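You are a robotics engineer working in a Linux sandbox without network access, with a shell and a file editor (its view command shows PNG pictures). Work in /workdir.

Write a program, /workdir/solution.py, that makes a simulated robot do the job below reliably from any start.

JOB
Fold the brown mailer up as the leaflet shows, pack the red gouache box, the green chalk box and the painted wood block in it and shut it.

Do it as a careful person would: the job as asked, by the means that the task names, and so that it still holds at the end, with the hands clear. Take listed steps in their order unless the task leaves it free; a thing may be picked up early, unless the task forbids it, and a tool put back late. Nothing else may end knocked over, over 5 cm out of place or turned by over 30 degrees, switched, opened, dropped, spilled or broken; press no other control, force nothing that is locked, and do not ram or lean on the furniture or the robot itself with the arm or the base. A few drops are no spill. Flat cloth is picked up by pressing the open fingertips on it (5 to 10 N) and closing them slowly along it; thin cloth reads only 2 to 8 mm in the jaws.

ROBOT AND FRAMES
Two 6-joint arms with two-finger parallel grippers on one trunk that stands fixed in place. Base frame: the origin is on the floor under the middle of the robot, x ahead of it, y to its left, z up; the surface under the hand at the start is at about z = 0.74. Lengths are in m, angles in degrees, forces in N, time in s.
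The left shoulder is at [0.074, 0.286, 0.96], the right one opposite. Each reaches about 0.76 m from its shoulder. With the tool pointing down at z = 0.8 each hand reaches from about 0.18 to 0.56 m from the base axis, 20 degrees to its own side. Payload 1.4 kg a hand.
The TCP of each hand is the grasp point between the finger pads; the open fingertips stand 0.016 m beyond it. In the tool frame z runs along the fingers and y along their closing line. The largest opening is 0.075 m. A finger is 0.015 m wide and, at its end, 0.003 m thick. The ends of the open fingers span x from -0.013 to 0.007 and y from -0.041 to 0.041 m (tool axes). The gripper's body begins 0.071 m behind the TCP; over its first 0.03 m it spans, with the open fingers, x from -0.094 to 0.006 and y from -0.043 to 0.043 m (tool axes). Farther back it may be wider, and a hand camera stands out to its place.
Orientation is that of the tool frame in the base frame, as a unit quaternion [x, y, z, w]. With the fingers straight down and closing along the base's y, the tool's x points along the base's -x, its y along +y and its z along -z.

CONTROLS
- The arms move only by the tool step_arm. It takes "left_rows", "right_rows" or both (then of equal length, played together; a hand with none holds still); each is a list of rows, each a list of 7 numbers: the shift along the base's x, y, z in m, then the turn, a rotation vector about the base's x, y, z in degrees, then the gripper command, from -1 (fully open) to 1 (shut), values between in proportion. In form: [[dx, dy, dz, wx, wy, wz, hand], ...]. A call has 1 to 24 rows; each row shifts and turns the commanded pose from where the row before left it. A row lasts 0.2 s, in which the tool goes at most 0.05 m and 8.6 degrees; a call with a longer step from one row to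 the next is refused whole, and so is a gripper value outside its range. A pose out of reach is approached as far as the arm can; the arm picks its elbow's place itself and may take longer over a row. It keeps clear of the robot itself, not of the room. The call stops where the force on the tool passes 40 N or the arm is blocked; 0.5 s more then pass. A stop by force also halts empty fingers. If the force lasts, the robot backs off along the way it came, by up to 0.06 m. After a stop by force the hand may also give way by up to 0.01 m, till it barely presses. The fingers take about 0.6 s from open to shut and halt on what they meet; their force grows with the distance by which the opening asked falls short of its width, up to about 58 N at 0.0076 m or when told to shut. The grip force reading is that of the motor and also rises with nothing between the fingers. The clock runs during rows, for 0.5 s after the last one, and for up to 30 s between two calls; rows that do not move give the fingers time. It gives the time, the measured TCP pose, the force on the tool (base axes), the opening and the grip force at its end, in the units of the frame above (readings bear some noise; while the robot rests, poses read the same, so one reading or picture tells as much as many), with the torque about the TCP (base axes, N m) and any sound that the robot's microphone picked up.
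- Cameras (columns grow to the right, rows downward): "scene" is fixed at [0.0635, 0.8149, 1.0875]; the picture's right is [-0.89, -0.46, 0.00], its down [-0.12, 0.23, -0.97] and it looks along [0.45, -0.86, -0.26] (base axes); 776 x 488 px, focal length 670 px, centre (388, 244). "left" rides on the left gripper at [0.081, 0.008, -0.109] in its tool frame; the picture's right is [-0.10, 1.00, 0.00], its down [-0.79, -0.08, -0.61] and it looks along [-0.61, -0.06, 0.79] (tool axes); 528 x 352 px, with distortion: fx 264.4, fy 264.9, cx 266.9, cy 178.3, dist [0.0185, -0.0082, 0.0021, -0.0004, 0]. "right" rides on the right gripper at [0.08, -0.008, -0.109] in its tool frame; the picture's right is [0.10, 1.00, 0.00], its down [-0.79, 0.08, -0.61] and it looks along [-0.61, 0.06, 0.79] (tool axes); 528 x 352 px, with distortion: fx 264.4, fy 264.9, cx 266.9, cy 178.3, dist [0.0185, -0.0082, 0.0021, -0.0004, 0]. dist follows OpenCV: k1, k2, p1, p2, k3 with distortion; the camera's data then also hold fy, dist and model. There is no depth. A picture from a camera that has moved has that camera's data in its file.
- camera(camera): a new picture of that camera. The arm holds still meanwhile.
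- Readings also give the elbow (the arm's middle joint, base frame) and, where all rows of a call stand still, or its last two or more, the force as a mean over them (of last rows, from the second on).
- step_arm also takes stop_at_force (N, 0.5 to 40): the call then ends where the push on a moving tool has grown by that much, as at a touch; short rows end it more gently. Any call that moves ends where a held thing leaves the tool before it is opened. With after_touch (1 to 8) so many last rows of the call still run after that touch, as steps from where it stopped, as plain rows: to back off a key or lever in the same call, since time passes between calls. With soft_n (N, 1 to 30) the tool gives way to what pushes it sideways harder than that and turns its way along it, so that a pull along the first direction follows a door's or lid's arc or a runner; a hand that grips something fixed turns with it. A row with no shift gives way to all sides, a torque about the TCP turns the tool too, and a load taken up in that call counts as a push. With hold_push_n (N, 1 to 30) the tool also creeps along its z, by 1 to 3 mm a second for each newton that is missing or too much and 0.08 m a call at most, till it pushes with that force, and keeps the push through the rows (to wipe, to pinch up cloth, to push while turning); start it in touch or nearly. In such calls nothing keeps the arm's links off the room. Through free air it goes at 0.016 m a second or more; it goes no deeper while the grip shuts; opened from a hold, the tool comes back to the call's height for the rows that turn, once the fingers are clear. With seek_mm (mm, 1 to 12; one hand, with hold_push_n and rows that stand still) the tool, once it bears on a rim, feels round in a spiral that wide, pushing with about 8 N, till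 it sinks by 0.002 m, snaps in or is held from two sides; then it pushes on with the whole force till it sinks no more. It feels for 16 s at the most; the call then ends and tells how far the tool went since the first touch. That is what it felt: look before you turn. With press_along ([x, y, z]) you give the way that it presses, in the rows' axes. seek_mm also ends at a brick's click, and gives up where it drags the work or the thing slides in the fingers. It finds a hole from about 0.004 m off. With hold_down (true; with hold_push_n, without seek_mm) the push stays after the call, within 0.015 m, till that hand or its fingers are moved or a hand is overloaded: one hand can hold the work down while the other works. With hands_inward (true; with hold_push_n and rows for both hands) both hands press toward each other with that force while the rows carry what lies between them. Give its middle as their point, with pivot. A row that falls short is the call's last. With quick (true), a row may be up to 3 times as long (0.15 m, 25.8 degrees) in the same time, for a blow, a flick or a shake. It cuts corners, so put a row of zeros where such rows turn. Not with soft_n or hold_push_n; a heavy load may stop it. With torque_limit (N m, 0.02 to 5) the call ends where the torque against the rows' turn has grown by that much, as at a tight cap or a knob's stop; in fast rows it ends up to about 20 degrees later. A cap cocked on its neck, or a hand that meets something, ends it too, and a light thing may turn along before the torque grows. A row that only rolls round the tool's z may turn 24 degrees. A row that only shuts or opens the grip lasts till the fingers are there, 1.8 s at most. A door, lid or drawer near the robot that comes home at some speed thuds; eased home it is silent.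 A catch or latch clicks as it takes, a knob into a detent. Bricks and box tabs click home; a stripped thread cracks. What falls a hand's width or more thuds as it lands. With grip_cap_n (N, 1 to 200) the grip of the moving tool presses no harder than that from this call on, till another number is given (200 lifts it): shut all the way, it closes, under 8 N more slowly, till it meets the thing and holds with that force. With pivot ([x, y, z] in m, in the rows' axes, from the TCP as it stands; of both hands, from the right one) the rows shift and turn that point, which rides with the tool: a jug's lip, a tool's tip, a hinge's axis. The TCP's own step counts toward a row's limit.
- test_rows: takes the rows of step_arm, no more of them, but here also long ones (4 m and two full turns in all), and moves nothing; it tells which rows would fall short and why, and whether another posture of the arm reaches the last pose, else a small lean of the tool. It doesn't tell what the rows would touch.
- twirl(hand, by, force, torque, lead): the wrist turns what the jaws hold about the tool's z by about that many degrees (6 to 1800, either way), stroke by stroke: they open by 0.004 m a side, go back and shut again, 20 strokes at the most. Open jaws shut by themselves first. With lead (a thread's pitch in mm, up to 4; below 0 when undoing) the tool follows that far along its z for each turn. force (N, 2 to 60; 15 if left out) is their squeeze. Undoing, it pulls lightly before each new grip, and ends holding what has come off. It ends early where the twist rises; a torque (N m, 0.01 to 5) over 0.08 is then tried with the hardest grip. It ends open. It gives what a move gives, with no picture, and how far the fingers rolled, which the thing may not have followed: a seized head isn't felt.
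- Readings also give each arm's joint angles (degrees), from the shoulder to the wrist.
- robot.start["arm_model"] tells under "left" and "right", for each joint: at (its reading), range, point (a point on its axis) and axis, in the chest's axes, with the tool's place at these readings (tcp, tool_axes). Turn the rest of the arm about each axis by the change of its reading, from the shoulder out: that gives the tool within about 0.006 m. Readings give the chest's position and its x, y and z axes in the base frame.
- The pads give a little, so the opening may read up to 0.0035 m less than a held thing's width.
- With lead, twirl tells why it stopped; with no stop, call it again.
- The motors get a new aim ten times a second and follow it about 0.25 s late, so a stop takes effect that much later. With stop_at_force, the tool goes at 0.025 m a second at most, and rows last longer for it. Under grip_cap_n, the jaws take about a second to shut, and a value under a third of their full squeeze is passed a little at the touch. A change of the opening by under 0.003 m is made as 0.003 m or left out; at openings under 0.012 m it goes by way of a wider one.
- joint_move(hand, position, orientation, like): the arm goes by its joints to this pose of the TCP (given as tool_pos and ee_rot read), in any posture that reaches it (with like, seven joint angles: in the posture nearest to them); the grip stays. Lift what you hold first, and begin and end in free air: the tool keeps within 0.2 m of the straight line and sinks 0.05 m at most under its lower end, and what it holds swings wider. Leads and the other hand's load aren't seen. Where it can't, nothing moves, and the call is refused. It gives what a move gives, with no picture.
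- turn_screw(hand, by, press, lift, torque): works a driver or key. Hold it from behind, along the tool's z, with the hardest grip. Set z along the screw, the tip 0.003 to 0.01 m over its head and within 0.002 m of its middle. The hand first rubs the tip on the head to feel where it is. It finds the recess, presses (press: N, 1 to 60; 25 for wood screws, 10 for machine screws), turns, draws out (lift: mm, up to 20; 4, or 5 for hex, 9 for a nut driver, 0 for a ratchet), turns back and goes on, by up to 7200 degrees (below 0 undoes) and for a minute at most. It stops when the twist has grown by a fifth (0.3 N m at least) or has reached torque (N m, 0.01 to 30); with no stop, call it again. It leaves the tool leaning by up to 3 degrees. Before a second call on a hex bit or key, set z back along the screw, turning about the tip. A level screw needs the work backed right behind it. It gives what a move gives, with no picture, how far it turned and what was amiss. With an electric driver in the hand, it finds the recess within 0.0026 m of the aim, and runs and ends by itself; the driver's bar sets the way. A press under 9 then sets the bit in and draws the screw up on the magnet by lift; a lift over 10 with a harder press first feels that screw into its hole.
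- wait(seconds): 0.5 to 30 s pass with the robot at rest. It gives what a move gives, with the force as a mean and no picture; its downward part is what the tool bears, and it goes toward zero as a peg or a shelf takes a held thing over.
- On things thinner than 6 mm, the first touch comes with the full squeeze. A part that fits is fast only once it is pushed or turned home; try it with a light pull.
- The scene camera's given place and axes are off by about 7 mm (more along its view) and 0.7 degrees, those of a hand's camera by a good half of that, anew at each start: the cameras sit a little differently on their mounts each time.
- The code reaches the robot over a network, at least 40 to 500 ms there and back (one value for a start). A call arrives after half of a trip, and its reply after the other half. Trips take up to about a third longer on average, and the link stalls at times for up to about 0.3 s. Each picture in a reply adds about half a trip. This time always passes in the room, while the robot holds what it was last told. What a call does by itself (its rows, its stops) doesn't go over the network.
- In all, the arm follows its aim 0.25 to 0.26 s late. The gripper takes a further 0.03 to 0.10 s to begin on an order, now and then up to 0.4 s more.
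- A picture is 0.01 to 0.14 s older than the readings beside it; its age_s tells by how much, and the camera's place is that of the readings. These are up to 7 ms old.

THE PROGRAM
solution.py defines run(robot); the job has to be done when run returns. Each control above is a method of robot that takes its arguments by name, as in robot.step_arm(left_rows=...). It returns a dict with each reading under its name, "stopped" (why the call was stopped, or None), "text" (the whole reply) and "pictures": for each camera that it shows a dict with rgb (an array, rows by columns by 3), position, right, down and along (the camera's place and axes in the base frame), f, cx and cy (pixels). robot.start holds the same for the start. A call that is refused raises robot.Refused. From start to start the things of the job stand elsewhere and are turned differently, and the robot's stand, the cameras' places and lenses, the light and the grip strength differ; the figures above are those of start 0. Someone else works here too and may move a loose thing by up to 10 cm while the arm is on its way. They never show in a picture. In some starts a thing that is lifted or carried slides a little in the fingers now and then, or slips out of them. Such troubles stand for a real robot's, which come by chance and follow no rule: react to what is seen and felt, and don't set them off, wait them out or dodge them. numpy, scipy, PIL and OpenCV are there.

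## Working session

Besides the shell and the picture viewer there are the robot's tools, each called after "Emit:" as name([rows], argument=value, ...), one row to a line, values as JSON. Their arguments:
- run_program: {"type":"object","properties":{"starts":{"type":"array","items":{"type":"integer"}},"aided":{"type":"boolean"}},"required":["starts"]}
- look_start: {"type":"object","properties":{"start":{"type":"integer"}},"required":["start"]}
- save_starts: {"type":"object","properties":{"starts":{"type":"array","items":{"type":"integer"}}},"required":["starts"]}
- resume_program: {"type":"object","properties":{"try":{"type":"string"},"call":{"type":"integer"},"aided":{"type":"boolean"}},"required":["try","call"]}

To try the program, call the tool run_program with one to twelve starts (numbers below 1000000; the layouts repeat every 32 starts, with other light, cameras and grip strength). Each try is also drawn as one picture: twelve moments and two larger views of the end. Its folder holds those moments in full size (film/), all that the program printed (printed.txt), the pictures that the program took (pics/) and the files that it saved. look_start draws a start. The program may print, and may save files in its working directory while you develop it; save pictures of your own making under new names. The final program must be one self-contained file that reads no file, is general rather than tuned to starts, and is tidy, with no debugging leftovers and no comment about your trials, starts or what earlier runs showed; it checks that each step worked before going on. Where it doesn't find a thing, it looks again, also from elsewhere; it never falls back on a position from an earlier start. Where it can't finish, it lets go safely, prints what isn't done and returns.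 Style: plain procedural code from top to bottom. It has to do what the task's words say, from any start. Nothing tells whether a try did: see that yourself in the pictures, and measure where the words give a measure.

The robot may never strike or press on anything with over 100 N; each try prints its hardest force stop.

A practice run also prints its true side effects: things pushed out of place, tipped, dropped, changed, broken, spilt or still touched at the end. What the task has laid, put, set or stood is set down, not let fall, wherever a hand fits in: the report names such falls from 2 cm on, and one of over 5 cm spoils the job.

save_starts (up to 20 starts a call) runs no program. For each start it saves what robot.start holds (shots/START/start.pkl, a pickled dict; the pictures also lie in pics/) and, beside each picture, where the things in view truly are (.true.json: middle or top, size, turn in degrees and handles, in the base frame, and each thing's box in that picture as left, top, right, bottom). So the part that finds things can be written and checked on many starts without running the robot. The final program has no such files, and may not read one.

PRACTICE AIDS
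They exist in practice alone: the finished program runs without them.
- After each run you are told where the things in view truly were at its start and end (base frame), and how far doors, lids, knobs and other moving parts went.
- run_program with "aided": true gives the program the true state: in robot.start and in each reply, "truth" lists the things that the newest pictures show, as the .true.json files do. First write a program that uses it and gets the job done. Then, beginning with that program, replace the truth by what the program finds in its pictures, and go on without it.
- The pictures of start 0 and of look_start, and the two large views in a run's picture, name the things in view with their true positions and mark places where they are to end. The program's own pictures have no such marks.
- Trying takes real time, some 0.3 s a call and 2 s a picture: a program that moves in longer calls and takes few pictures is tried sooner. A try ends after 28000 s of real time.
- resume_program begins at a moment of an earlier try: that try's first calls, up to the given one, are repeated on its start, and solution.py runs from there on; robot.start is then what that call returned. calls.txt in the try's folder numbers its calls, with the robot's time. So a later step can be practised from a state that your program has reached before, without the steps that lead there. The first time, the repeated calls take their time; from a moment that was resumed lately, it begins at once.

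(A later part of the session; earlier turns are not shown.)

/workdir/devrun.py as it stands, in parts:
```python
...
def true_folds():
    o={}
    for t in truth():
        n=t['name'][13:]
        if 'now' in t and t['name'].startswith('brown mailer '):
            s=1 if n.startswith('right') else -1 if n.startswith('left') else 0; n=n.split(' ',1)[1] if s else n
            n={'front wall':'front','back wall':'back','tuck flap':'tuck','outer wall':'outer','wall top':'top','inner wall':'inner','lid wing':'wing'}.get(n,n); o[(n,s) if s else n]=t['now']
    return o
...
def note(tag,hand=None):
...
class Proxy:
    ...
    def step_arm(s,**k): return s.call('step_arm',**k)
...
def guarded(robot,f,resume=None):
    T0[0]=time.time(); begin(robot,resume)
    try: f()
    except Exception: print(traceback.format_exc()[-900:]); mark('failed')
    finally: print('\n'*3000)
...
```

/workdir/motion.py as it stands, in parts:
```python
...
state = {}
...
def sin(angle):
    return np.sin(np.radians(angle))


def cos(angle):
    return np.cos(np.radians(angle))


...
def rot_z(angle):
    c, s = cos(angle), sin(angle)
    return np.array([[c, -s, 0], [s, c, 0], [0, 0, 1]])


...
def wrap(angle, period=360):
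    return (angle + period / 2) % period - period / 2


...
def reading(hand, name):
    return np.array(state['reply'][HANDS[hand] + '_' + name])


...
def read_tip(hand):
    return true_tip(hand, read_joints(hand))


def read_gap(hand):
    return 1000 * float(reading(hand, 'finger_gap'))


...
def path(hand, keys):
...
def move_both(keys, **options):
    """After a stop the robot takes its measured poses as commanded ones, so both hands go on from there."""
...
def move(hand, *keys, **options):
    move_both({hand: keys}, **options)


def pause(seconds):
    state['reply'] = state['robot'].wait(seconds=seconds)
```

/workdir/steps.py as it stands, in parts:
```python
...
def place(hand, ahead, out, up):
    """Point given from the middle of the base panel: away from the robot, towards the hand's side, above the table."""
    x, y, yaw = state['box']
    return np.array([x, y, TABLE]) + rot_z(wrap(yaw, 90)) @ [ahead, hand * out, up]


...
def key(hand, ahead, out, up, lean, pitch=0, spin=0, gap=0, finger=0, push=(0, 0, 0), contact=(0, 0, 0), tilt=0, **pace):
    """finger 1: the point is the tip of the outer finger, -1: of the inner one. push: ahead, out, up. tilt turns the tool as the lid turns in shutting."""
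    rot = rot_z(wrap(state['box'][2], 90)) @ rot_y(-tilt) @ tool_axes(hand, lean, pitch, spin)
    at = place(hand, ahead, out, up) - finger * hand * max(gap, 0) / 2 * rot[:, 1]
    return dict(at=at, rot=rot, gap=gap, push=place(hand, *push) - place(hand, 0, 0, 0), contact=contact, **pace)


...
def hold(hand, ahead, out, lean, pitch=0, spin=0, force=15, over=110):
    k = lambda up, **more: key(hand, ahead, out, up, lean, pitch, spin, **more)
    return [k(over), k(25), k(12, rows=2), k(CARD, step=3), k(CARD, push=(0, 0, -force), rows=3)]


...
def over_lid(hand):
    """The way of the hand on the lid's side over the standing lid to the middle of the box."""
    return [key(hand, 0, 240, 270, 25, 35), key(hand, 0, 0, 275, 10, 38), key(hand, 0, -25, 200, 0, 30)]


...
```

```bash
cd /workdir; for n in 0 2 5 6 9 11; do echo "--- $n"; grep -E ' grip  ' runs/050_start$n/printed.txt | cut -c1-130; done; for n in 1 4 7 10; do echo "--- $n"; grep -E ' grip  ' runs/050_start$n/printed.txt | cut -c1-130; done; for n in 0 1 2 3 4 5 6 7 8 9 10 11; do echo "--- $n $(grep -E 'lid hand' runs/050_start$n/printed.txt | cut -c10-170)"; sed -n '/== edge/,/MARK edge/p' runs/050_start$n/printed.txt | grep -E 'top|agree' | cut -c9-110|head -6; done
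```

```text
--- 0
124 287 grip   l e(-1,4,2) w1 F(-2,4,1) g26 box(-1,3,-1)
132 308 grip   l e(-1,3,1) w1 F(-1,4,1) g26 B=68 box(-1,6,-1) margin-6
140 329 grip   l e(-1,2,2) w1 F(-2,4,0) g26 margin-6
--- 2
151 321 grip   r e(2,2,1) w1 F(0,1,0) g22 box(0,-9,0) margin4
159 343 grip   r e(2,3,0) w1 F(-1,3,1) g26 B=68 box(-3,-13,-1) margin-7
167 364 grip   r e(2,2,0) w1 F(-1,2,0) g26 box(-6,-15,0) margin-7
--- 5
156 379 grip   r e(1,0,2) w1 F(0,2,1) g16 box(0,-4,1)
164 403 grip   r e(0,1,1) w1 F(-3,5,1) g11 B=70 box(-4,-8,1) margin-8
172 427 grip   r e(0,1,0) w1 F(-3,6,0) g15 box(-6,-6,0) margin-8
--- 6
129 299 grip   l e(1,3,0) w1 F(-1,3,0) g26 B=80 box(-4,5,0)
137 321 grip   l e(0,2,1) w1 F(-1,4,0) g26 B=71 box(-4,9,-1) margin-7
145 342 grip   l e(0,2,0) w1 F(-2,5,0) g27 margin-7
--- 9
128 331 grip   r e(0,1,2) w1 F(-1,4,1) g26 B=77 box(0,-4,0)
136 354 grip   r e(1,1,2) w1 F(-2,3,0) g26 B=68 box(-6,-13,1) margin-7
144 377 grip   r e(1,0,2) w1 F(-1,3,0) g26 box(-9,-10,-1) margin-7
--- 11
122 275 grip   r e(-1,4,-2) w2 F(-3,6,0) g17 F=82 B=75 box(1,-10,0)
130 297 grip   r e(1,3,2) w1 F(-1,4,0) g10 B=68 box(-2,-15,0) margin-6
138 320 grip   r e(1,2,1) w1 F(-1,1,0) g15 F=79 box(-3,-13,-1) margin-6
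--- 1
152 367 grip   l e(1,2,2) w1 F(-2,3,1) g3 F=89 B=74 box(-1,7,2)
--- 4
139 321 grip   l e(2,5,1) w2 F(-2,3,1) g2 F=88 B=73 box(-5,13,1)
--- 7
155 378 grip   r e(2,4,0) w2 F(-3,5,0) g2 F=88 B=71 box(-4,-8,-1)
--- 10
154 370 grip   r e(1,1,3) w2 F(-3,3,0) g2 F=89 B=73 box(9,-5,-2) margin0
--- 0 edge 279.0 far 783.0 lid hand 1 box [505.  -62.4  19.7] red 1.05 [-4.5  2.   0.8] gre 1.07 [-9.7  3.1  0.6] pai 1.00 [-11.7   4.2  -0.3]
top    r e(2,-33,-6) w6 F(-4,2,0) g60 F=7
top    r e(0,-1,-7) w1 F(-3,6,1) g60 F=65
 agree 299/1 front 25/31 back -1/-0 err[-5.4  4.4  0.1] 
--- 1 edge 234.0 far 768.0 lid hand 1 box [454.2 125.1 -34.3] red 1.02 [-7.1 -2.  -0.7] gre 1.13 [-4.5 -1.2  0.3] pai 0.89 [ 2.7  3.9 -0.9]
top    r e(0,-30,-5) w5 F(-2,1,0) g60 F=8
top    r e(-2,-3,-7) w1 F(-3,6,2) g60 F=67
 agree 405/1 front 28/32 back -2/-0 err[-0.5  0.1 -0.7] 
--- 2 edge 234.0 far 750.0 lid hand -1 box [361.8 -38.7 -94.2] red 1.02 [-6.3  1.1 -0.5] gre 1.13 [-7.3  2.   0.2] pai 1.02 [-2.7  5.1 -0.5]
top    l e(5,-30,-10) w6 F(-1,0,-2) g60 F=4
top    l e(-3,3,-7) w1 F(-2,7,1) g60 F=60
 agree 442/1 front 22/28 back -2/-0 err[-0.4  3.   0. ] 
--- 3 edge 225.0 far 785.0 lid hand 1 box [423.8 115.3 -86.3] red 1.04 [-3.  -3.6  0.5] gre 1.09 [-5.9 -3.8  0. ] pai 1.02 [-2.1  9.4  1. ]
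top    r e(3,-37,-8) w8 F(-4,4,0) g60
top    r e(-1,-29,-11) w7 F(-4,2,0) g60
 agree 428/1 front -2/0 back -1/0 err[ 3.3 -0.8 -0.3] 
top    r e(4,-36,-6) w8 F(-4,3,0) g60
top    r e(-1,-28,-10) w7 F(-4,3,0) g60
 agree 428/1 front -2/0 back -1/0 err[ 3.1 -1.2 -0.4] 
--- 4 edge 144.0 far 699.0 lid hand 1 box [317.7 146.6 -84.1] red 0.92 [ 0.5 -4.3 -0.3] gre 0.87 [ 2.8 -6.9 -0.8] pai 0.88 [ 2.4  1.4 -0. ]
top    r e(4,-34,-8) w6 F(-3,2,1) g60 F=6
top    r e(-1,0,-9) w1 F(-3,7,1) g60 F=63
 agree 501/1 front 26/30 back -1/-0 err[ 3.  -2.4 -0.6] 
--- 5 edge 285.0 far 785.0 lid hand -1 box [464.3  14.4 -91.2] red 1.02 [-6.  -0.2 -0.2] gre 1.08 [-7.4 -0.4  0.4] pai 0.98 [-1.1  0.5 -1.1]
top    l e(-1,5,-10) w1 F(-1,9,0) g61 F=34
top    l e(-1,-4,-11) w2 F(-4,6,0) g60 F=71
 agree 330/1 front 30/35 back -1/-0 err[-3.2 -0.4 -0.3] 
--- 6 edge 135.0 far 684.0 lid hand 1 box [302.3  -7.4 -83.7] red 0.98 [-1.6 -1.3 -0.7] gre 0.93 [-1.2 -2.  -0.1] pai 0.97 [ 0.4  0.2 -1. ]
top    r e(-3,3,-6) w2 F(-3,10,1) g61 F=38
top    r e(-4,-6,-10) w2 F(-5,6,-1) g60 F=74
 agree 476/1 front 30/36 back -1/-0 err[ 3.1  0.1 -0.8] 
--- 7 edge 189.0 far 738.0 lid hand -1 box [ 416.7   32.8 -121.8] red 0.92 [-5.  -6.   0.1] gre 1.06 [-2.9 -3.4  0.5] pai 0.88 [ 0.8 -0.4 -1.3]
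top    l e(4,-31,-12) w6 F(-3,1,-2) g60 F=3
top    l e(-3,4,-6) w1 F(-4,7,2) g60 F=58
 agree 471/1 front 22/27 back -1/-0 err[ 2.8 -3.8 -0. ] 
--- 8 edge 177.0 far 714.0 lid hand -1 box [ 373.6  -10.  -110. ] red 0.95 [-7.6 -2.3  0.3] gre 0.95 [-7.9 -0.8  0.2] pai 0.93 [-12.    0.3   0.2]
top    l e(7,-37,-4) w8 F(-2,1,-1) g60
top    l e(0,-27,-10) w6 F(-4,3,0) g60
 agree 459/1 front -3/0 back -2/-0 err[-6.6  0.7  0.1] 
top    l e(7,-35,-4) w8 F(-3,1,0) g60
top    l e(1,-28,-10) w7 F(-4,3,0) g60
 agree 474/1 front -3/0 back -2/0 err[-6.   0.5  0.1] 
--- 9 edge 282.0 far 785.0 lid hand -1 box [ 486.7  125.7 -166.3] red 0.97 [-10.3  -2.1   0.3] gre 1.06 [-9.   1.4 -0.2] pai 0.99 [-1.1  1.4 -0.2]
top    l e(6,-32,-9) w7 F(-2,2,0) g60
top    l e(1,-25,-12) w5 F(-4,2,0) g60
 agree 347/1 front -3/1 back -2/-0 err[-3.7  1.   0.1] 
top    l e(-1,2,-10) w1 F(-1,8,0) g60 F=34
top    l e(-2,-4,-10) w2 F(-2,5,0) g60 F=67
 agree 332/1 front 27/32 back -1/0 err[-4.  -0.1  0. ] 
--- 10 edge 285.0 far 785.0 lid hand -1 box [ 455.1  105.9 -123.1] red 0.98 [ 6.4 -8.3  1.3] gre 1.04 [ 6.9 -4.9  0.9] pai 0.99 [ 0.5 -2.   0.5]
top    l e(2,-30,-10) w5 F(0,1,-1) g60 F=6
top    l e(2,1,-6) w1 F(-2,6,2) g60 F=65
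 agree 318/1 front 26/31 back -1/0 err[ 2.7 -3.8  1.4] 
--- 11 edge 129.0 far 615.0 lid hand -1 box [ 299.7    2.6 -108.5] red 0.91 [-0.3 -0.8  0.2] gre 0.91 [-1.5 -0.3  0.9] pai 0.81 [-4.  -1.1 -0.6]
top    l e(0,1,-9) w1 F(0,6,-2) g61 F=36
top    l e(-1,-6,-9) w3 F(-2,6,1) g60 F=70
 agree 449/1 front 29/34 back -1/0 err[-1.1  0.6  0.6] 
```

```bash
cd /workdir; ls runs/050_start0 | tr '\n' ' '; sed -n '122,126p' runs/050_start0/calls.txt | cut -c1-400; for n in 0 1 2 4 5 6 7 9 10 11; do echo "--- $n"; sed -n '/== back/,/MARK back/p' runs/050_start$n/printed.txt | grep -E 'top|pinch' | cut -c9-110|head -6; done
```

```text
back.pkl calls.txt cleared.pkl edge.pkl failed.pkl film film.png front.pkl item045.pics item052.pics look088.pics look110.pics look122.pics map.png pics printed.txt solution.py survey.pkl turn.pkl 122 277.7 s camera
123 283.1 s step_arm
124 287.4 s step_arm
125 289.7 s step_arm
126 291.9 s step_arm
--- 0
top    l e(2,2,-9) w1 F(2,6,-1) g61 T=31
top    l e(2,-5,-7) w3 F(-2,5,0) g60 T=69
pinch  l e(-2,0,-1) w1 F(-1,0,1) g2 T=40 F=16
--- 1
top    l e(-1,2,-8) w1 F(0,7,0) g60 T=36
top    l e(0,-8,-7) w2 F(-2,3,-1) g60 T=74
pinch  l e(-1,-1,-3) w1 F(0,1,2) g2 T=40 F=16 box(1,3,1)
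--- 2
top    r e(8,-28,-9) w6 F(-1,1,-1) g60 T=5
top    r e(0,4,-7) w1 F(-3,6,2) g60 T=58
pinch  r e(-1,0,-4) w1 F(0,1,2) g2 T=40 F=15 Lid=2
--- 4
top    l e(0,3,-9) w1 F(1,8,-1) g60 T=34
top    l e(-1,-3,-9) w2 F(-2,4,-1) g60 T=69
pinch  l e(-2,0,-3) w1 F(-2,2,2) g2 T=41 F=15 box(-3,4,1)
--- 5
top    r e(0,-30,-7) w5 F(0,-1,-1) g60 T=9
top    r e(0,-7,-7) w2 F(-3,5,2) g60 T=72
pinch  r e(-2,2,-4) w2 F(-1,2,1) g2 T=40 F=21 Lid=2 box(3,-12,-3)
--- 6
top    l e(0,3,-9) w1 F(1,8,-1) g60 T=35
top    l e(0,-5,-8) w2 F(-2,4,0) g60 T=72
pinch  l e(-1,2,-5) w2 F(-1,2,1) g2 T=39 F=22 Lid=2 box(-4,13,4)
--- 7
top    r e(5,-29,-9) w6 F(-1,1,-1) g60
top    r e(2,-22,-11) w5 F(-3,2,1) g60
pinch  r e(-1,2,-5) w2 F(0,1,2) g0 F=15 box(-2,2,0)
top    r e(1,2,-11) w1 F(1,6,-2) g60 T=32
top    r e(1,-5,-8) w2 F(-3,6,1) g60 T=68
pinch  r e(-2,0,-3) w1 F(-1,2,5) g2 T=41 F=16
--- 9
top    r e(2,0,-6) w1 F(0,7,-1) g60 T=37
top    r e(1,-9,-7) w3 F(-3,5,0) g60 T=73
pinch  r e(-1,1,-3) w2 F(0,1,1) g2 T=39 F=17 Lid=2 box(2,-10,-4)
--- 10
top    r e(-2,-13,-9) w2 F(0,1,0) g60 T=11
top    r e(-1,-5,-9) w2 F(-3,6,0) g60 T=70
pinch  r e(-2,0,-4) w2 F(-1,1,2) g2 T=39 F=16 Lid=2 box(-1,0,-1)
--- 11
top    r e(1,1,-7) w1 F(0,6,-1) g60 T=38
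top    r e(-1,-11,-9) w3 F(-4,4,-1) g60 T=77
pinch  r e(0,2,-3) w1 F(1,2,2) g2 T=42 F=16 box(2,-5,-3)
```

View /workdir/runs/050_start0/film.png

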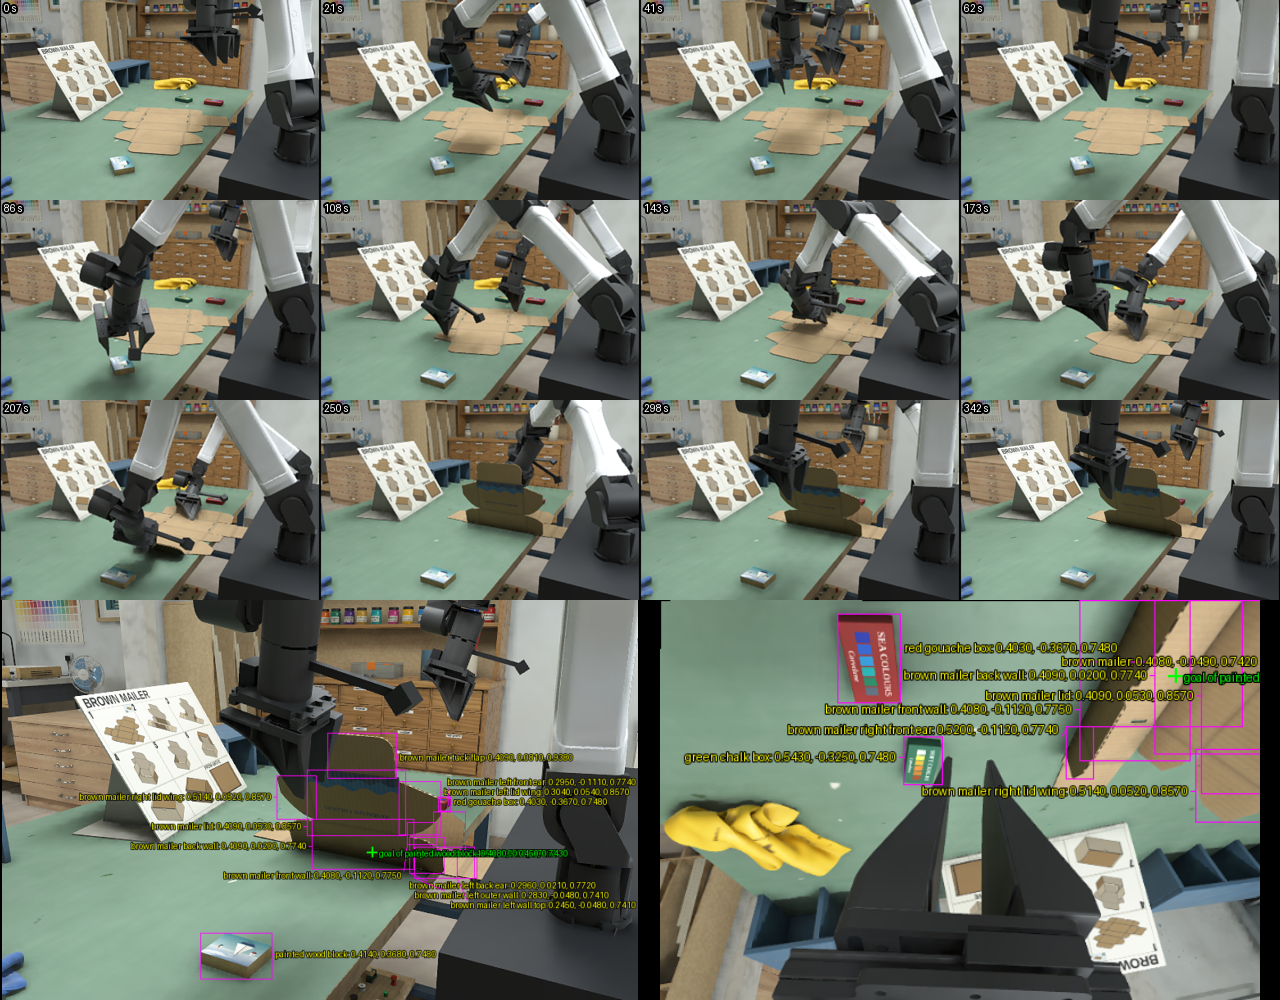

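```bash
cd /workdir; for n in 0 1 2 3 4 5 6 7 8 9 10 11; do echo "$n: $(grep -E ' hold  ' runs/050_start$n/printed.txt | head -2| awk '{printf "%s %s %s | ",$4,$5,$7}') drags: $(grep ' drag ' runs/050_start$n/printed.txt | sed -E 's/.*l e\([^,]*,[^,]*,([^)]*)\).*r e\([^,]*,[^,]*,([^)]*)\).*g0 ?(box.*)?/\1\/\2 \3/' | sed 's/margin.*//;s/box//' | tr '\n' ';')"; done; grep -n "def pinch_front_ear" -A22 steps_v1.py | cut -c1-200
```

```text
0: l e(-5,0,0) F(-1,0,18) |  drags: 1/-6 (-80,1,-14);0/0 (-16,4,-6);
1: l e(0,1,3) F(-1,0,20) | r e(-6,2,0) F(-2,2,21) |  drags: -1/1 (-29,-78,17);-3/1 (-2,-64,4);-3/0 (-7,-10,5);0/0 (-9,-12,7);2/0 (-4,-7,3);
2: r e(-8,7,-1) F(-4,1,23) |  drags: 0/-2 (2,42,-30);-2/-2 (14,26,-21);-1/-3 (36,26,-21);-2/-1 (-7,19,-9);-2/-1 (3,4,-3);
3:  drags: 2/-6 (-22,-67,29);1/-3 (-6,-40,23);2/-3 (9,-49,28);0/-3 (-8,-10,4);
4: l e(-2,3,3) F(-1,1,23) | r e(-4,0,-2) F(-2,2,20) |  drags: -1/-1 (19,-56,27);0/-2 (21,-51,23);-2/-1 (39,-57,25);2/-1 (-5,-18,9);
5: r e(-4,-3,0) F(-2,1,20) |  drags: -1/0 (-26,23,-36);0/0 (-12,15,-21);0/-3 (9,8,-15);0/-3 (-1,4,-4);0/-3 (-1,4,-2);0/-4 (-6,8,-6);0/0 (-2,7,-4);
6: l e(-1,2,2) F(-3,1,22) |  drags: 0/-2 (26,-12,29);0/-1 (26,-7,20);0/1 (44,-14,30);1/1 (4,-5,6);
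7: r e(-3,-2,1) F(-2,0,21) | r e(-4,-3,-1) F(-4,1,24) |  drags: -1/0 (-9,19,-23);0/-3 (14,14,-19);-1/0 (-14,22,-8);-1/-1 (-8,4,-4);
8:  drags:  51  90 drag   l e(3,2,-3) w2 F(-4,-2,4) g0 r e(-7,2,0) w2 F(2,-1,1) g1 (15,35,-28); 60 106 drag   l e(2,-3,-1) w1 F(-2,2,3) g0 r e(3,-1,-3) w1 F(2,3,3) g1 (34,37,-27); 69 122 drag   l e(1,4,-2) w1 F(-2,1,0) g0 r e(-2,-1,0) w1 F(3,2,4) g1 (-2,25,-10); 78 136 drag   l e(1,5,-3) w2 F(-4,1,4) g0 r e(0,0,-1) w1 F(3,1,4) g1 (11,4,-3);
9: r e(-4,-1,-1) F(-1,0,20) |  drags: 1/-2 (-64,-38,-9);2/-1 (-10,1,-4);
10: r e(-1,2,1) F(-1,0,22) | r e(-1,2,1) F(-1,1,22) |  drags: 0/-1 (-24,-8,-23) ;1/-3 (-15,-23,-20);1/-5 (-9,8,-7);0/-6 (-11,8,-5);1/0 (-7,7,-4);0/0 (-7,7,-4);
11: r e(-3,2,1) F(-2,0,22) |  drags: -4/1 (22,35,-22);-4/1 (24,18,-19);-2/0 (36,16,-25);-3/0 (2,9,-5);
```

```bash
cd /workdir; cat > exp1.py <<'E'
from devrun import *
def trial(hand,lean=8,f=8,down=4,rows=4,roll=1,pitch=0,ahead=25,hinge=56.5,length=68.5,top=14,fine=False,gap=60):
    edge=hinge+length
    k=lambda out,up,l=lean,**m: key(hand,ahead,out,up+6*abs(sin(pitch)),l,pitch,gap=gap,finger=1,**m)
    arc=lambda a,g=f,**m: k(hinge+length*cos(a),length*sin(a),lean-roll*min(a,24),push=(0,-g*cos(a),-g*sin(a)/2),**m)
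    st=lambda: '%s F%s a%.1f'%(((read_tip(hand)[0]-place(hand,ahead,edge,0)+hand*gap/2*read_tip(hand)[1][:,1])@rot_z(wrap(state['box'][2],90))*[1,hand,1]).round(1),(reading(hand,'contact_force')*[1,hand,1]).round(),true_folds().get('front',-99))
    move(hand,k(edge+16,20),k(edge+16,7,rows=2),k(edge+16,0,step=3),k(edge+16,0,push=(0,0,-2)),k(edge,0,push=(0,-3,-2),step=3),k(edge,0,push=(0,-f,-down),rows=4))
    o='lean %d f %d down %d rows %d roll %d pitch %d: '%(lean,f,down,rows,roll,pitch)+st()
    if fine:
        for a in (1,3,6,10): move(hand,arc(a,rows=2)); o+='\n      %d: '%a+st()
        move(hand,arc(top,rows=2))
    else: move(hand,arc(1,rows=2),arc(top,rows=rows))
    print(o,'->',st(),flush=True)
    move(hand,arc(top,0,rows=2),k(edge+16,30,rows=3))
    if true_folds().get('front',0)>.5:
        move(hand,k(edge-12,30),k(edge-12,3,step=4),k(edge-12,3,push=(0,0,-4),rows=8),k(edge-12,25,rows=3)); print('      rest',true_folds().get('front'))
def go():
    hand=-state['lid_hand']
    move_both({-hand:hold(-hand,10,10,42,force=22),hand:[key(hand,25,150,120,8,gap=60)]}); note('hold',-hand)
    trial(hand,fine=True)
    for v in [dict(),dict(f=13),dict(lean=0),dict(lean=-4),dict(lean=0,f=13),dict(roll=0),dict(lean=0,roll=0),dict(down=9),dict(rows=1),dict(pitch=18),dict(lean=16,f=13)]: trial(hand,**v)
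    note('end')
E
cat > solution.py <<'E'
import sys; sys.path.insert(0,'/workdir')
from exp1 import *
def run(robot): guarded(robot,go,('050_start3','turn'))
E
python3 -c "import exp1"
```

```text
(no output)
```

Emit:
resume_program(try="050_start3", call=92, aided=true)

```text
start 3: the program ran to its end; ended at 246 s after 41 calls; force stops 0; side effects: order box is still touched; picture: runs/051_start3/film.png
truly, at the start (base frame, m): brown mailer middle [0.425, 0.114, 0.741], turned -86.0 degrees; red gouache box middle [0.364, -0.321, 0.748], turned -19.0 degrees; brown mailer inside top [0.429, 0.114, 0.743], turned -86.0 degrees; green chalk box middle [0.501, -0.307, 0.748], turned -179.0 degrees; painted wood block middle [0.466, 0.424, 0.748], turned 102.0 degrees; brown mailer right front ear middle [0.343, -0.004, 0.741], turned to -0.0 degrees (shut 90.0, open 0.0); brown mailer right inner wall middle [0.438, -0.086, 0.741], turned to 0.0 degrees (shut 90.0, open 0.0); brown mailer right wall top middle [0.435, -0.049, 0.741], turned to 0.0 degrees (shut 90.0, open 0.0); brown mailer left front ear middle [0.328, 0.221, 0.741], turned to -0.0 degrees (shut 90.0, open 0.0); brown mailer right outer wall middle [0.433, -0.011, 0.741], turned to -0.0 degrees (shut 90.0, open 0.0); brown mailer front wall middle [0.334, 0.108, 0.741], turned to 0.0 degrees (shut 90.0, open 0.0); brown mailer left outer wall middle [0.417, 0.239, 0.741], turned to -0.0 degrees (shut 90.0, open 0.0); brown mailer left wall top middle [0.414, 0.277, 0.741], turned to 0.0 degrees (shut 90.0, open 0.0); brown mailer right back ear middle [0.522, 0.007, 0.741], turned to 0.0 degrees (shut 90.0, open 0.0); brown mailer left inner wall middle [0.412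, 0.314, 0.741], turned to 0.0 degrees (shut 90.0, open 0.0); brown mailer left back ear middle [0.507, 0.232, 0.741], turned to 0.0 degrees (shut 90.0, open 0.0)
truly, at the end (base frame, m): brown mailer middle [0.4, -0.045, 0.741], turned -1.0 degrees; red gouache box middle [0.401, -0.365, 0.748], turned -2.0 degrees; brown mailer inside top [0.4, -0.041, 0.743], turned -1.0 degrees; green chalk box middle [0.492, -0.429, 0.748], turned -179.0 degrees; painted wood block middle [0.466, 0.424, 0.748], turned 102.0 degrees; brown mailer front wall middle [0.398, -0.136, 0.742], turned to 0.0 degrees (shut 90.0, open 0.0); brown mailer back wall middle [0.401, 0.046, 0.741], turned to 0.0 degrees (shut 90.0, open 0.0); brown mailer right front ear middle [0.511, -0.137, 0.742], turned to 0.0 degrees (shut 90.0, open 0.0); brown mailer right outer wall middle [0.525, -0.048, 0.742], turned to 0.0 degrees (shut 90.0, open 0.0); brown mailer right back ear middle [0.514, 0.042, 0.742], turned to 0.0 degrees (shut 90.0, open 0.0); brown mailer left outer wall middle [0.274, -0.043, 0.742], turned to 0.0 degrees (shut 90.0, open 0.0); brown mailer left front ear middle [0.285, -0.133, 0.742], turned to 0.0 degrees (shut 90.0, open 0.0); brown mailer left back ear middle [0.289, 0.046, 0.742], turned to 0.0 degrees (shut 90.0, open 0.0); brown mailer right wall top middle [0.563, -0.048, 0.742], turned to -0.0 degrees (shut 90.0, open 0.0); brown mailer lid middle [0.403, 0.135, 0.741], turned to -0.0 degrees (shut 90.0, open 0.0); brown mailer left wall top middle [0.236, -0.042, 0.741], turned to -0.1 degrees (shut 90.0, open 0.0)
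truly, parts that move: brown mailer right front ear turns from 90 (shut) to 0 (open) degrees: -0 at the start, -0 to -0 on the way, 0 at the end; brown mailer right inner wall turns from 90 (shut) to 0 (open) degrees: 0 at the start, 0 to 0 on the way, -0 at the end; brown mailer right wall top turns from 90 (shut) to 0 (open) degrees: 0 at the start, 0 to 0 on the way, -0 at the end; brown mailer left front ear turns from 90 (shut) to 0 (open) degrees: -0 at the start, -0 to -0 on the way, 0 at the end; brown mailer right outer wall turns from 90 (shut) to 0 (open) degrees: -0 at the start, -0 to -0 on the way, 0 at the end; brown mailer front wall turns from 90 (shut) to 0 (open) degrees: 0 at the start, 0 to 13.8 on the way, 0 at the end; brown mailer left outer wall turns from 90 (shut) to 0 (open) degrees: -0 at the start, -0 to -0 on the way, 0 at the end; brown mailer left wall top turns from 90 (shut) to 0 (open) degrees: 0 at the start, -0.1 to 0 on the way, -0.1 at the end
```

```bash
cd /workdir; ./last 190
```

```text
/workdir/runs/051_start3
 93 149 hold   l e(-2,1,-6) w2 F(0,1,22) g0 box(1,0,0)
lean 8 f 8 down 4 rows 4 roll 1 pitch 0: [-0.9 -4.9 -3.4] F[-3.  7.  4.] a-0.0
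      1: [-0.5 -5.1 -1.9] F[-3.  8. -0.] a0.9
      3: [-0.6 -5.1  0.8] F[-3.  9.  0.] a3.2
      6: [-0.6 -5.6  4.7] F[-3.  8. -1.] a6.7
      10: [-0.4 -6.   8.1] F[-4.  8. -1.] a9.3 -> [-0.2 -6.6 11.2] F[-5. 10. -1.] a11.8
lean 8 f 8 down 4 rows 4 roll 1 pitch 0: [-5.  -5.2 -3.1] F[-3.  8.  2.] a-0.0 -> [-4.2 -6.4 10.4] F[-4.  8. -1.] a11.1
lean 8 f 13 down 4 rows 4 roll 1 pitch 0: [-3.1 -6.9 -3.4] F[-2. 12.  4.] a-0.0 -> [-2.4 -8.8 11.3] F[-5. 13. -1.] a12.2
lean 0 f 8 down 4 rows 4 roll 1 pitch 0: [ -2.4 -16.   -1.5] F[-2.  5.  5.] a-0.0 -> [  7.3 -51.   11.2] F[-4.  3.  0.] a0.0
lean -4 f 8 down 4 rows 4 roll 1 pitch 0: [ -0.4 -27.   -1.2] F[-2.  4.  2.] a-0.0 -> [  8.2 -51.8   8.9] F[-3.  2. -0.] a0.0
lean 0 f 13 down 4 rows 4 roll 1 pitch 0: [-2.7 -7.6 -2.9] F[-3. 12.  3.] a-0.0 -> [-2.2 -9.4 13.6] F[-4. 15.  1.] a13.8
lean 8 f 8 down 4 rows 4 roll 0 pitch 0: [-5.4 -5.4 -3.1] F[-4.  8.  2.] a-0.0 -> [-4.3 -6.4  8. ] F[ 1.  7. -4.] a8.3
lean 0 f 8 down 4 rows 4 roll 0 pitch 0: [ -2.5 -19.4  -1.4] F[-2.  3.  3.] a-0.0 -> [  5.1 -37.8  11.5] F[ 2.  1. -2.] a0.0
lean 8 f 8 down 9 rows 4 roll 1 pitch 0: [-7.  -5.2 -4. ] F[-3.  8.  8.] a0.0 -> [-6.3 -7.  11.5] F[-4.  9. -1.] a12.7
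lean 8 f 8 down 4 rows 1 roll 1 pitch 0: [-5.6 -5.5 -3. ] F[-2.  7.  2.] a-0.0 -> [ -3.7 -13.2  12.8] F[-4.  3.  1.] a0.1
lean 8 f 8 down 4 rows 4 roll 1 pitch 18: [-4.7 -4.8 -1.1] F[-2.  7.  2.] a-0.0 -> [  8.9 -52.7  21.8] F[-3.  2.  1.] a0.1
lean 16 f 13 down 4 rows 4 roll 1 pitch 0: [ 0.8 -7.3 -2.5] F[-4. 14.  5.] a-0.0 -> [ 0.6 -9.5 12.4] F[-3. 12.  0.] a12.7
133 246 end   
```

```bash
cd /workdir; cat > exp2.py <<'E'
from devrun import *
def g(tag): print('   ',tag,'gap %.1f force %.1f'%(read_gap(1),reading(1,'gripper_force')),true_folds().get('front'),flush=True)
def go():
    hand=state['lid_hand']
    grip = lambda up, gap, out=-58, **more: key(hand, -35, out, up, 0, 20, gap=gap, **more)
    move_both({hand: over_lid(hand), -hand: [key(-hand, 0, 330, 150, 20)]})
    move(hand, grip(110, 0, -20), grip(110, 70, -52), grip(42, 70, -52), grip(42, 0, -56, rows=5), dict(rows=4), grip_cap_n=25); g('same'); print(state['reply']['text'][-300:])
    move(hand,dict(rows=5)); g('more rows')
    pause(2); g('pause')
    move(hand,dict(gap=10),dict(gap=0),dict(rows=5)); g('10, 0')
    for cap in (25,12,200):
        move(hand,grip(42,70,-52,rows=5),dict(rows=2)); g('open')
        move(hand,grip(42,0,-56,rows=5),dict(rows=4),grip_cap_n=cap); g('cap %d'%cap)
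    move(hand,grip(42,70,-52,rows=5),dict(rows=2)); g('open')
    state['robot'].step_arm(left_rows=[[0,0,0,0,0,0,1]]*7,grip_cap_n=25); pause(.5); g('step, cap 25')
    move(hand,grip(42,70,-52,rows=5),dict(rows=2)); g('open')
    move(hand,grip(42,6,-56,rows=8),dict(rows=2),grip_cap_n=25); g('to 6, cap 25')
    move(hand,dict(gap=0),dict(rows=4)); g('then 0')
    note('end',hand)
E
cat > solution.py <<'E'
import sys; sys.path.insert(0,'/workdir')
from exp2 import *
def run(robot): guarded(robot,go,('050_start0','front'))
E
python3 -c "import exp2"
```

```text
(no output)
```

Emit:
resume_program(try="050_start0", call=122, aided=true)

```text
start 0: the program ran to its end; ended at 325 s after 17 calls; force stops 0; side effects: order box front is still touched; picture: runs/052_start0/film.png
truly, at the start (base frame, m): brown mailer middle [0.508, -0.066, 0.741], turned 19.0 degrees; red gouache box middle [0.404, -0.341, 0.748], turned 2.0 degrees; brown mailer inside top [0.507, -0.062, 0.743], turned 19.0 degrees; green chalk box middle [0.543, -0.325, 0.748], turned -10.0 degrees; painted wood block middle [0.441, 0.316, 0.748], turned -42.0 degrees; brown mailer left inner wall middle [0.319, -0.132, 0.741], turned to 0.0 degrees (shut 90.0, open 0.0); brown mailer left wall top middle [0.354, -0.12, 0.741], turned to 0.0 degrees (shut 90.0, open 0.0); brown mailer left lid wing middle [0.349, 0.07, 0.741], turned to 0.0 degrees (shut 90.0, open 0.0); brown mailer left outer wall middle [0.389, -0.107, 0.741], turned to -0.0 degrees (shut 90.0, open 0.0); brown mailer left front ear middle [0.431, -0.188, 0.741], turned to -0.0 degrees (shut 90.0, open 0.0); brown mailer left back ear middle [0.372, -0.018, 0.741], turned to 0.0 degrees (shut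 90.0, open 0.0); brown mailer lid middle [0.448, 0.104, 0.741], turned to -0.0 degrees (shut 90.0, open 0.0); brown mailer tuck flap middle [0.42, 0.185, 0.741], turned to -0.0 degrees (shut 90.0, open 0.0); brown mailer back wall middle [0.478, 0.02, 0.741], turned to -0.0 degrees (shut 90.0, open 0.0); brown mailer front wall middle [0.538, -0.152, 0.741], turned to 0.0 degrees (shut 90.0, open 0.0); brown mailer right lid wing middle [0.548, 0.139, 0.741], turned to 0.0 degrees (shut 90.0, open 0.0)
truly, at the end (base frame, m): brown mailer middle [0.402, -0.048, 0.741], turned 2.0 degrees; red gouache box middle [0.403, -0.367, 0.748], turned 0.0 degrees; green chalk box middle [0.543, -0.325, 0.748], turned -10.0 degrees; painted wood block middle [0.414, 0.368, 0.748], turned 1.0 degrees; brown mailer front wall middle [0.405, -0.105, 0.776], turned to 88.6 degrees (shut 90.0, open 0.0); brown mailer left front ear middle [0.292, -0.11, 0.775], turned to -1.0 degrees (shut 90.0, open 0.0); brown mailer left outer wall middle [0.277, -0.053, 0.741], turned to -0.0 degrees (shut 90.0, open 0.0); brown mailer back wall middle [0.4, 0.022, 0.773], turned to 66.4 degrees (shut 90.0, open 0.0); brown mailer right front ear middle [0.517, -0.101, 0.775], turned to -1.0 degrees (shut 90.0, open 0.0); brown mailer left wall top middle [0.239, -0.055, 0.742], turned to 0.1 degrees (shut 90.0, open 0.0); brown mailer left back ear middle [0.287, 0.018, 0.772], turned to -1.2 degrees (shut 90.0, open 0.0); brown mailer lid middle [0.398, 0.058, 0.855], turned to -0.1 degrees (shut 90.0, open 0.0); brown mailer right outer wall middle [0.528, -0.043, 0.742], turned to 0.0 degrees (shut 90.0, open 0.0); brown mailer left inner wall middle [0.202, -0.056, 0.742], turned to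 0.0 degrees (shut 90.0, open 0.0); brown mailer left lid wing middle [0.293, 0.054, 0.855], turned to 0.0 degrees (shut 90.0, open 0.0); brown mailer right back ear middle [0.512, 0.027, 0.772], turned to -1.2 degrees (shut 90.0, open 0.0)
truly, parts that move: brown mailer left inner wall turns from 90 (shut) to 0 (open) degrees: 0 at the start, 0 to 0 on the way, 0 at the end; brown mailer left wall top turns from 90 (shut) to 0 (open) degrees: 0 at the start, 0 to 0.1 on the way, 0.1 at the end; brown mailer left lid wing turns from 90 (shut) to 0 (open) degrees: 0 at the start, 0 to 0 on the way, 0 at the end; brown mailer left outer wall turns from 90 (shut) to 0 (open) degrees: -0 at the start, -0 to 0.3 on the way, -0 at the end; brown mailer left front ear turns from 90 (shut) to 0 (open) degrees: -0 at the start, -5 to 0.2 on the way, -1 at the end; brown mailer left back ear turns from 90 (shut) to 0 (open) degrees: 0 at the start, -1.8 to 0 on the way, -1.2 at the end; brown mailer lid turns from 90 (shut) to 0 (open) degrees: -0 at the start, -0.1 to 7.6 on the way, -0.1 at the end; brown mailer tuck flap turns from 90 (shut) to 0 (open) degrees: -0 at the start, -10.4 to 68.8 on the way, 6.6 at the end
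```

```bash
cd /workdir; ./last 250
```

```text
/workdir/runs/052_start0
    same gap 26.5 force 0.1 80.9
r_gap: 0.0
right_gripper_force: 0.1
right_joint angles: [-19.1, 39.4, 0.0, 70.8, 78.0, 74.2, -20.1]
right_elbow: [0.2371, -0.362, 1.164]
left joints allow a turn about the tool's z of: [180.0, -50.0]
chest position: [0.0, -0.0001, 0.96]
chest axes: [[1.0, 0.0, 0.0], [0.0, 1.0, 0.0], [0.0, 0.0, 1.0]]
    more rows gap 2.3 force 24.8 89.3
    pause gap 2.3 force 24.3 89.2
    10, 0 gap 2.3 force 24.5 89.1
    open gap 69.8 force 0.1 79.7
    cap 25 gap 25.4 force 0.1 79.7
    open gap 69.4 force 0.0 79.7
    cap 12 gap 36.7 force 0.0 79.7
    open gap 70.2 force 0.0 79.7
    cap 200 gap 2.0 force 58.6 88.3
    open gap 69.8 force 0.1 79.7
    step, cap 25 gap 2.3 force 24.7 88.8
    open gap 69.4 force 0.1 79.7
    to 6, cap 25 gap 21.5 force 0.1 79.7
    then 0 gap 2.3 force 24.4 88.6
139 325 end    l e(1,5,0) w2 F(-2,3,1) g2 F=89 B=66 box(-7,8,1)
```

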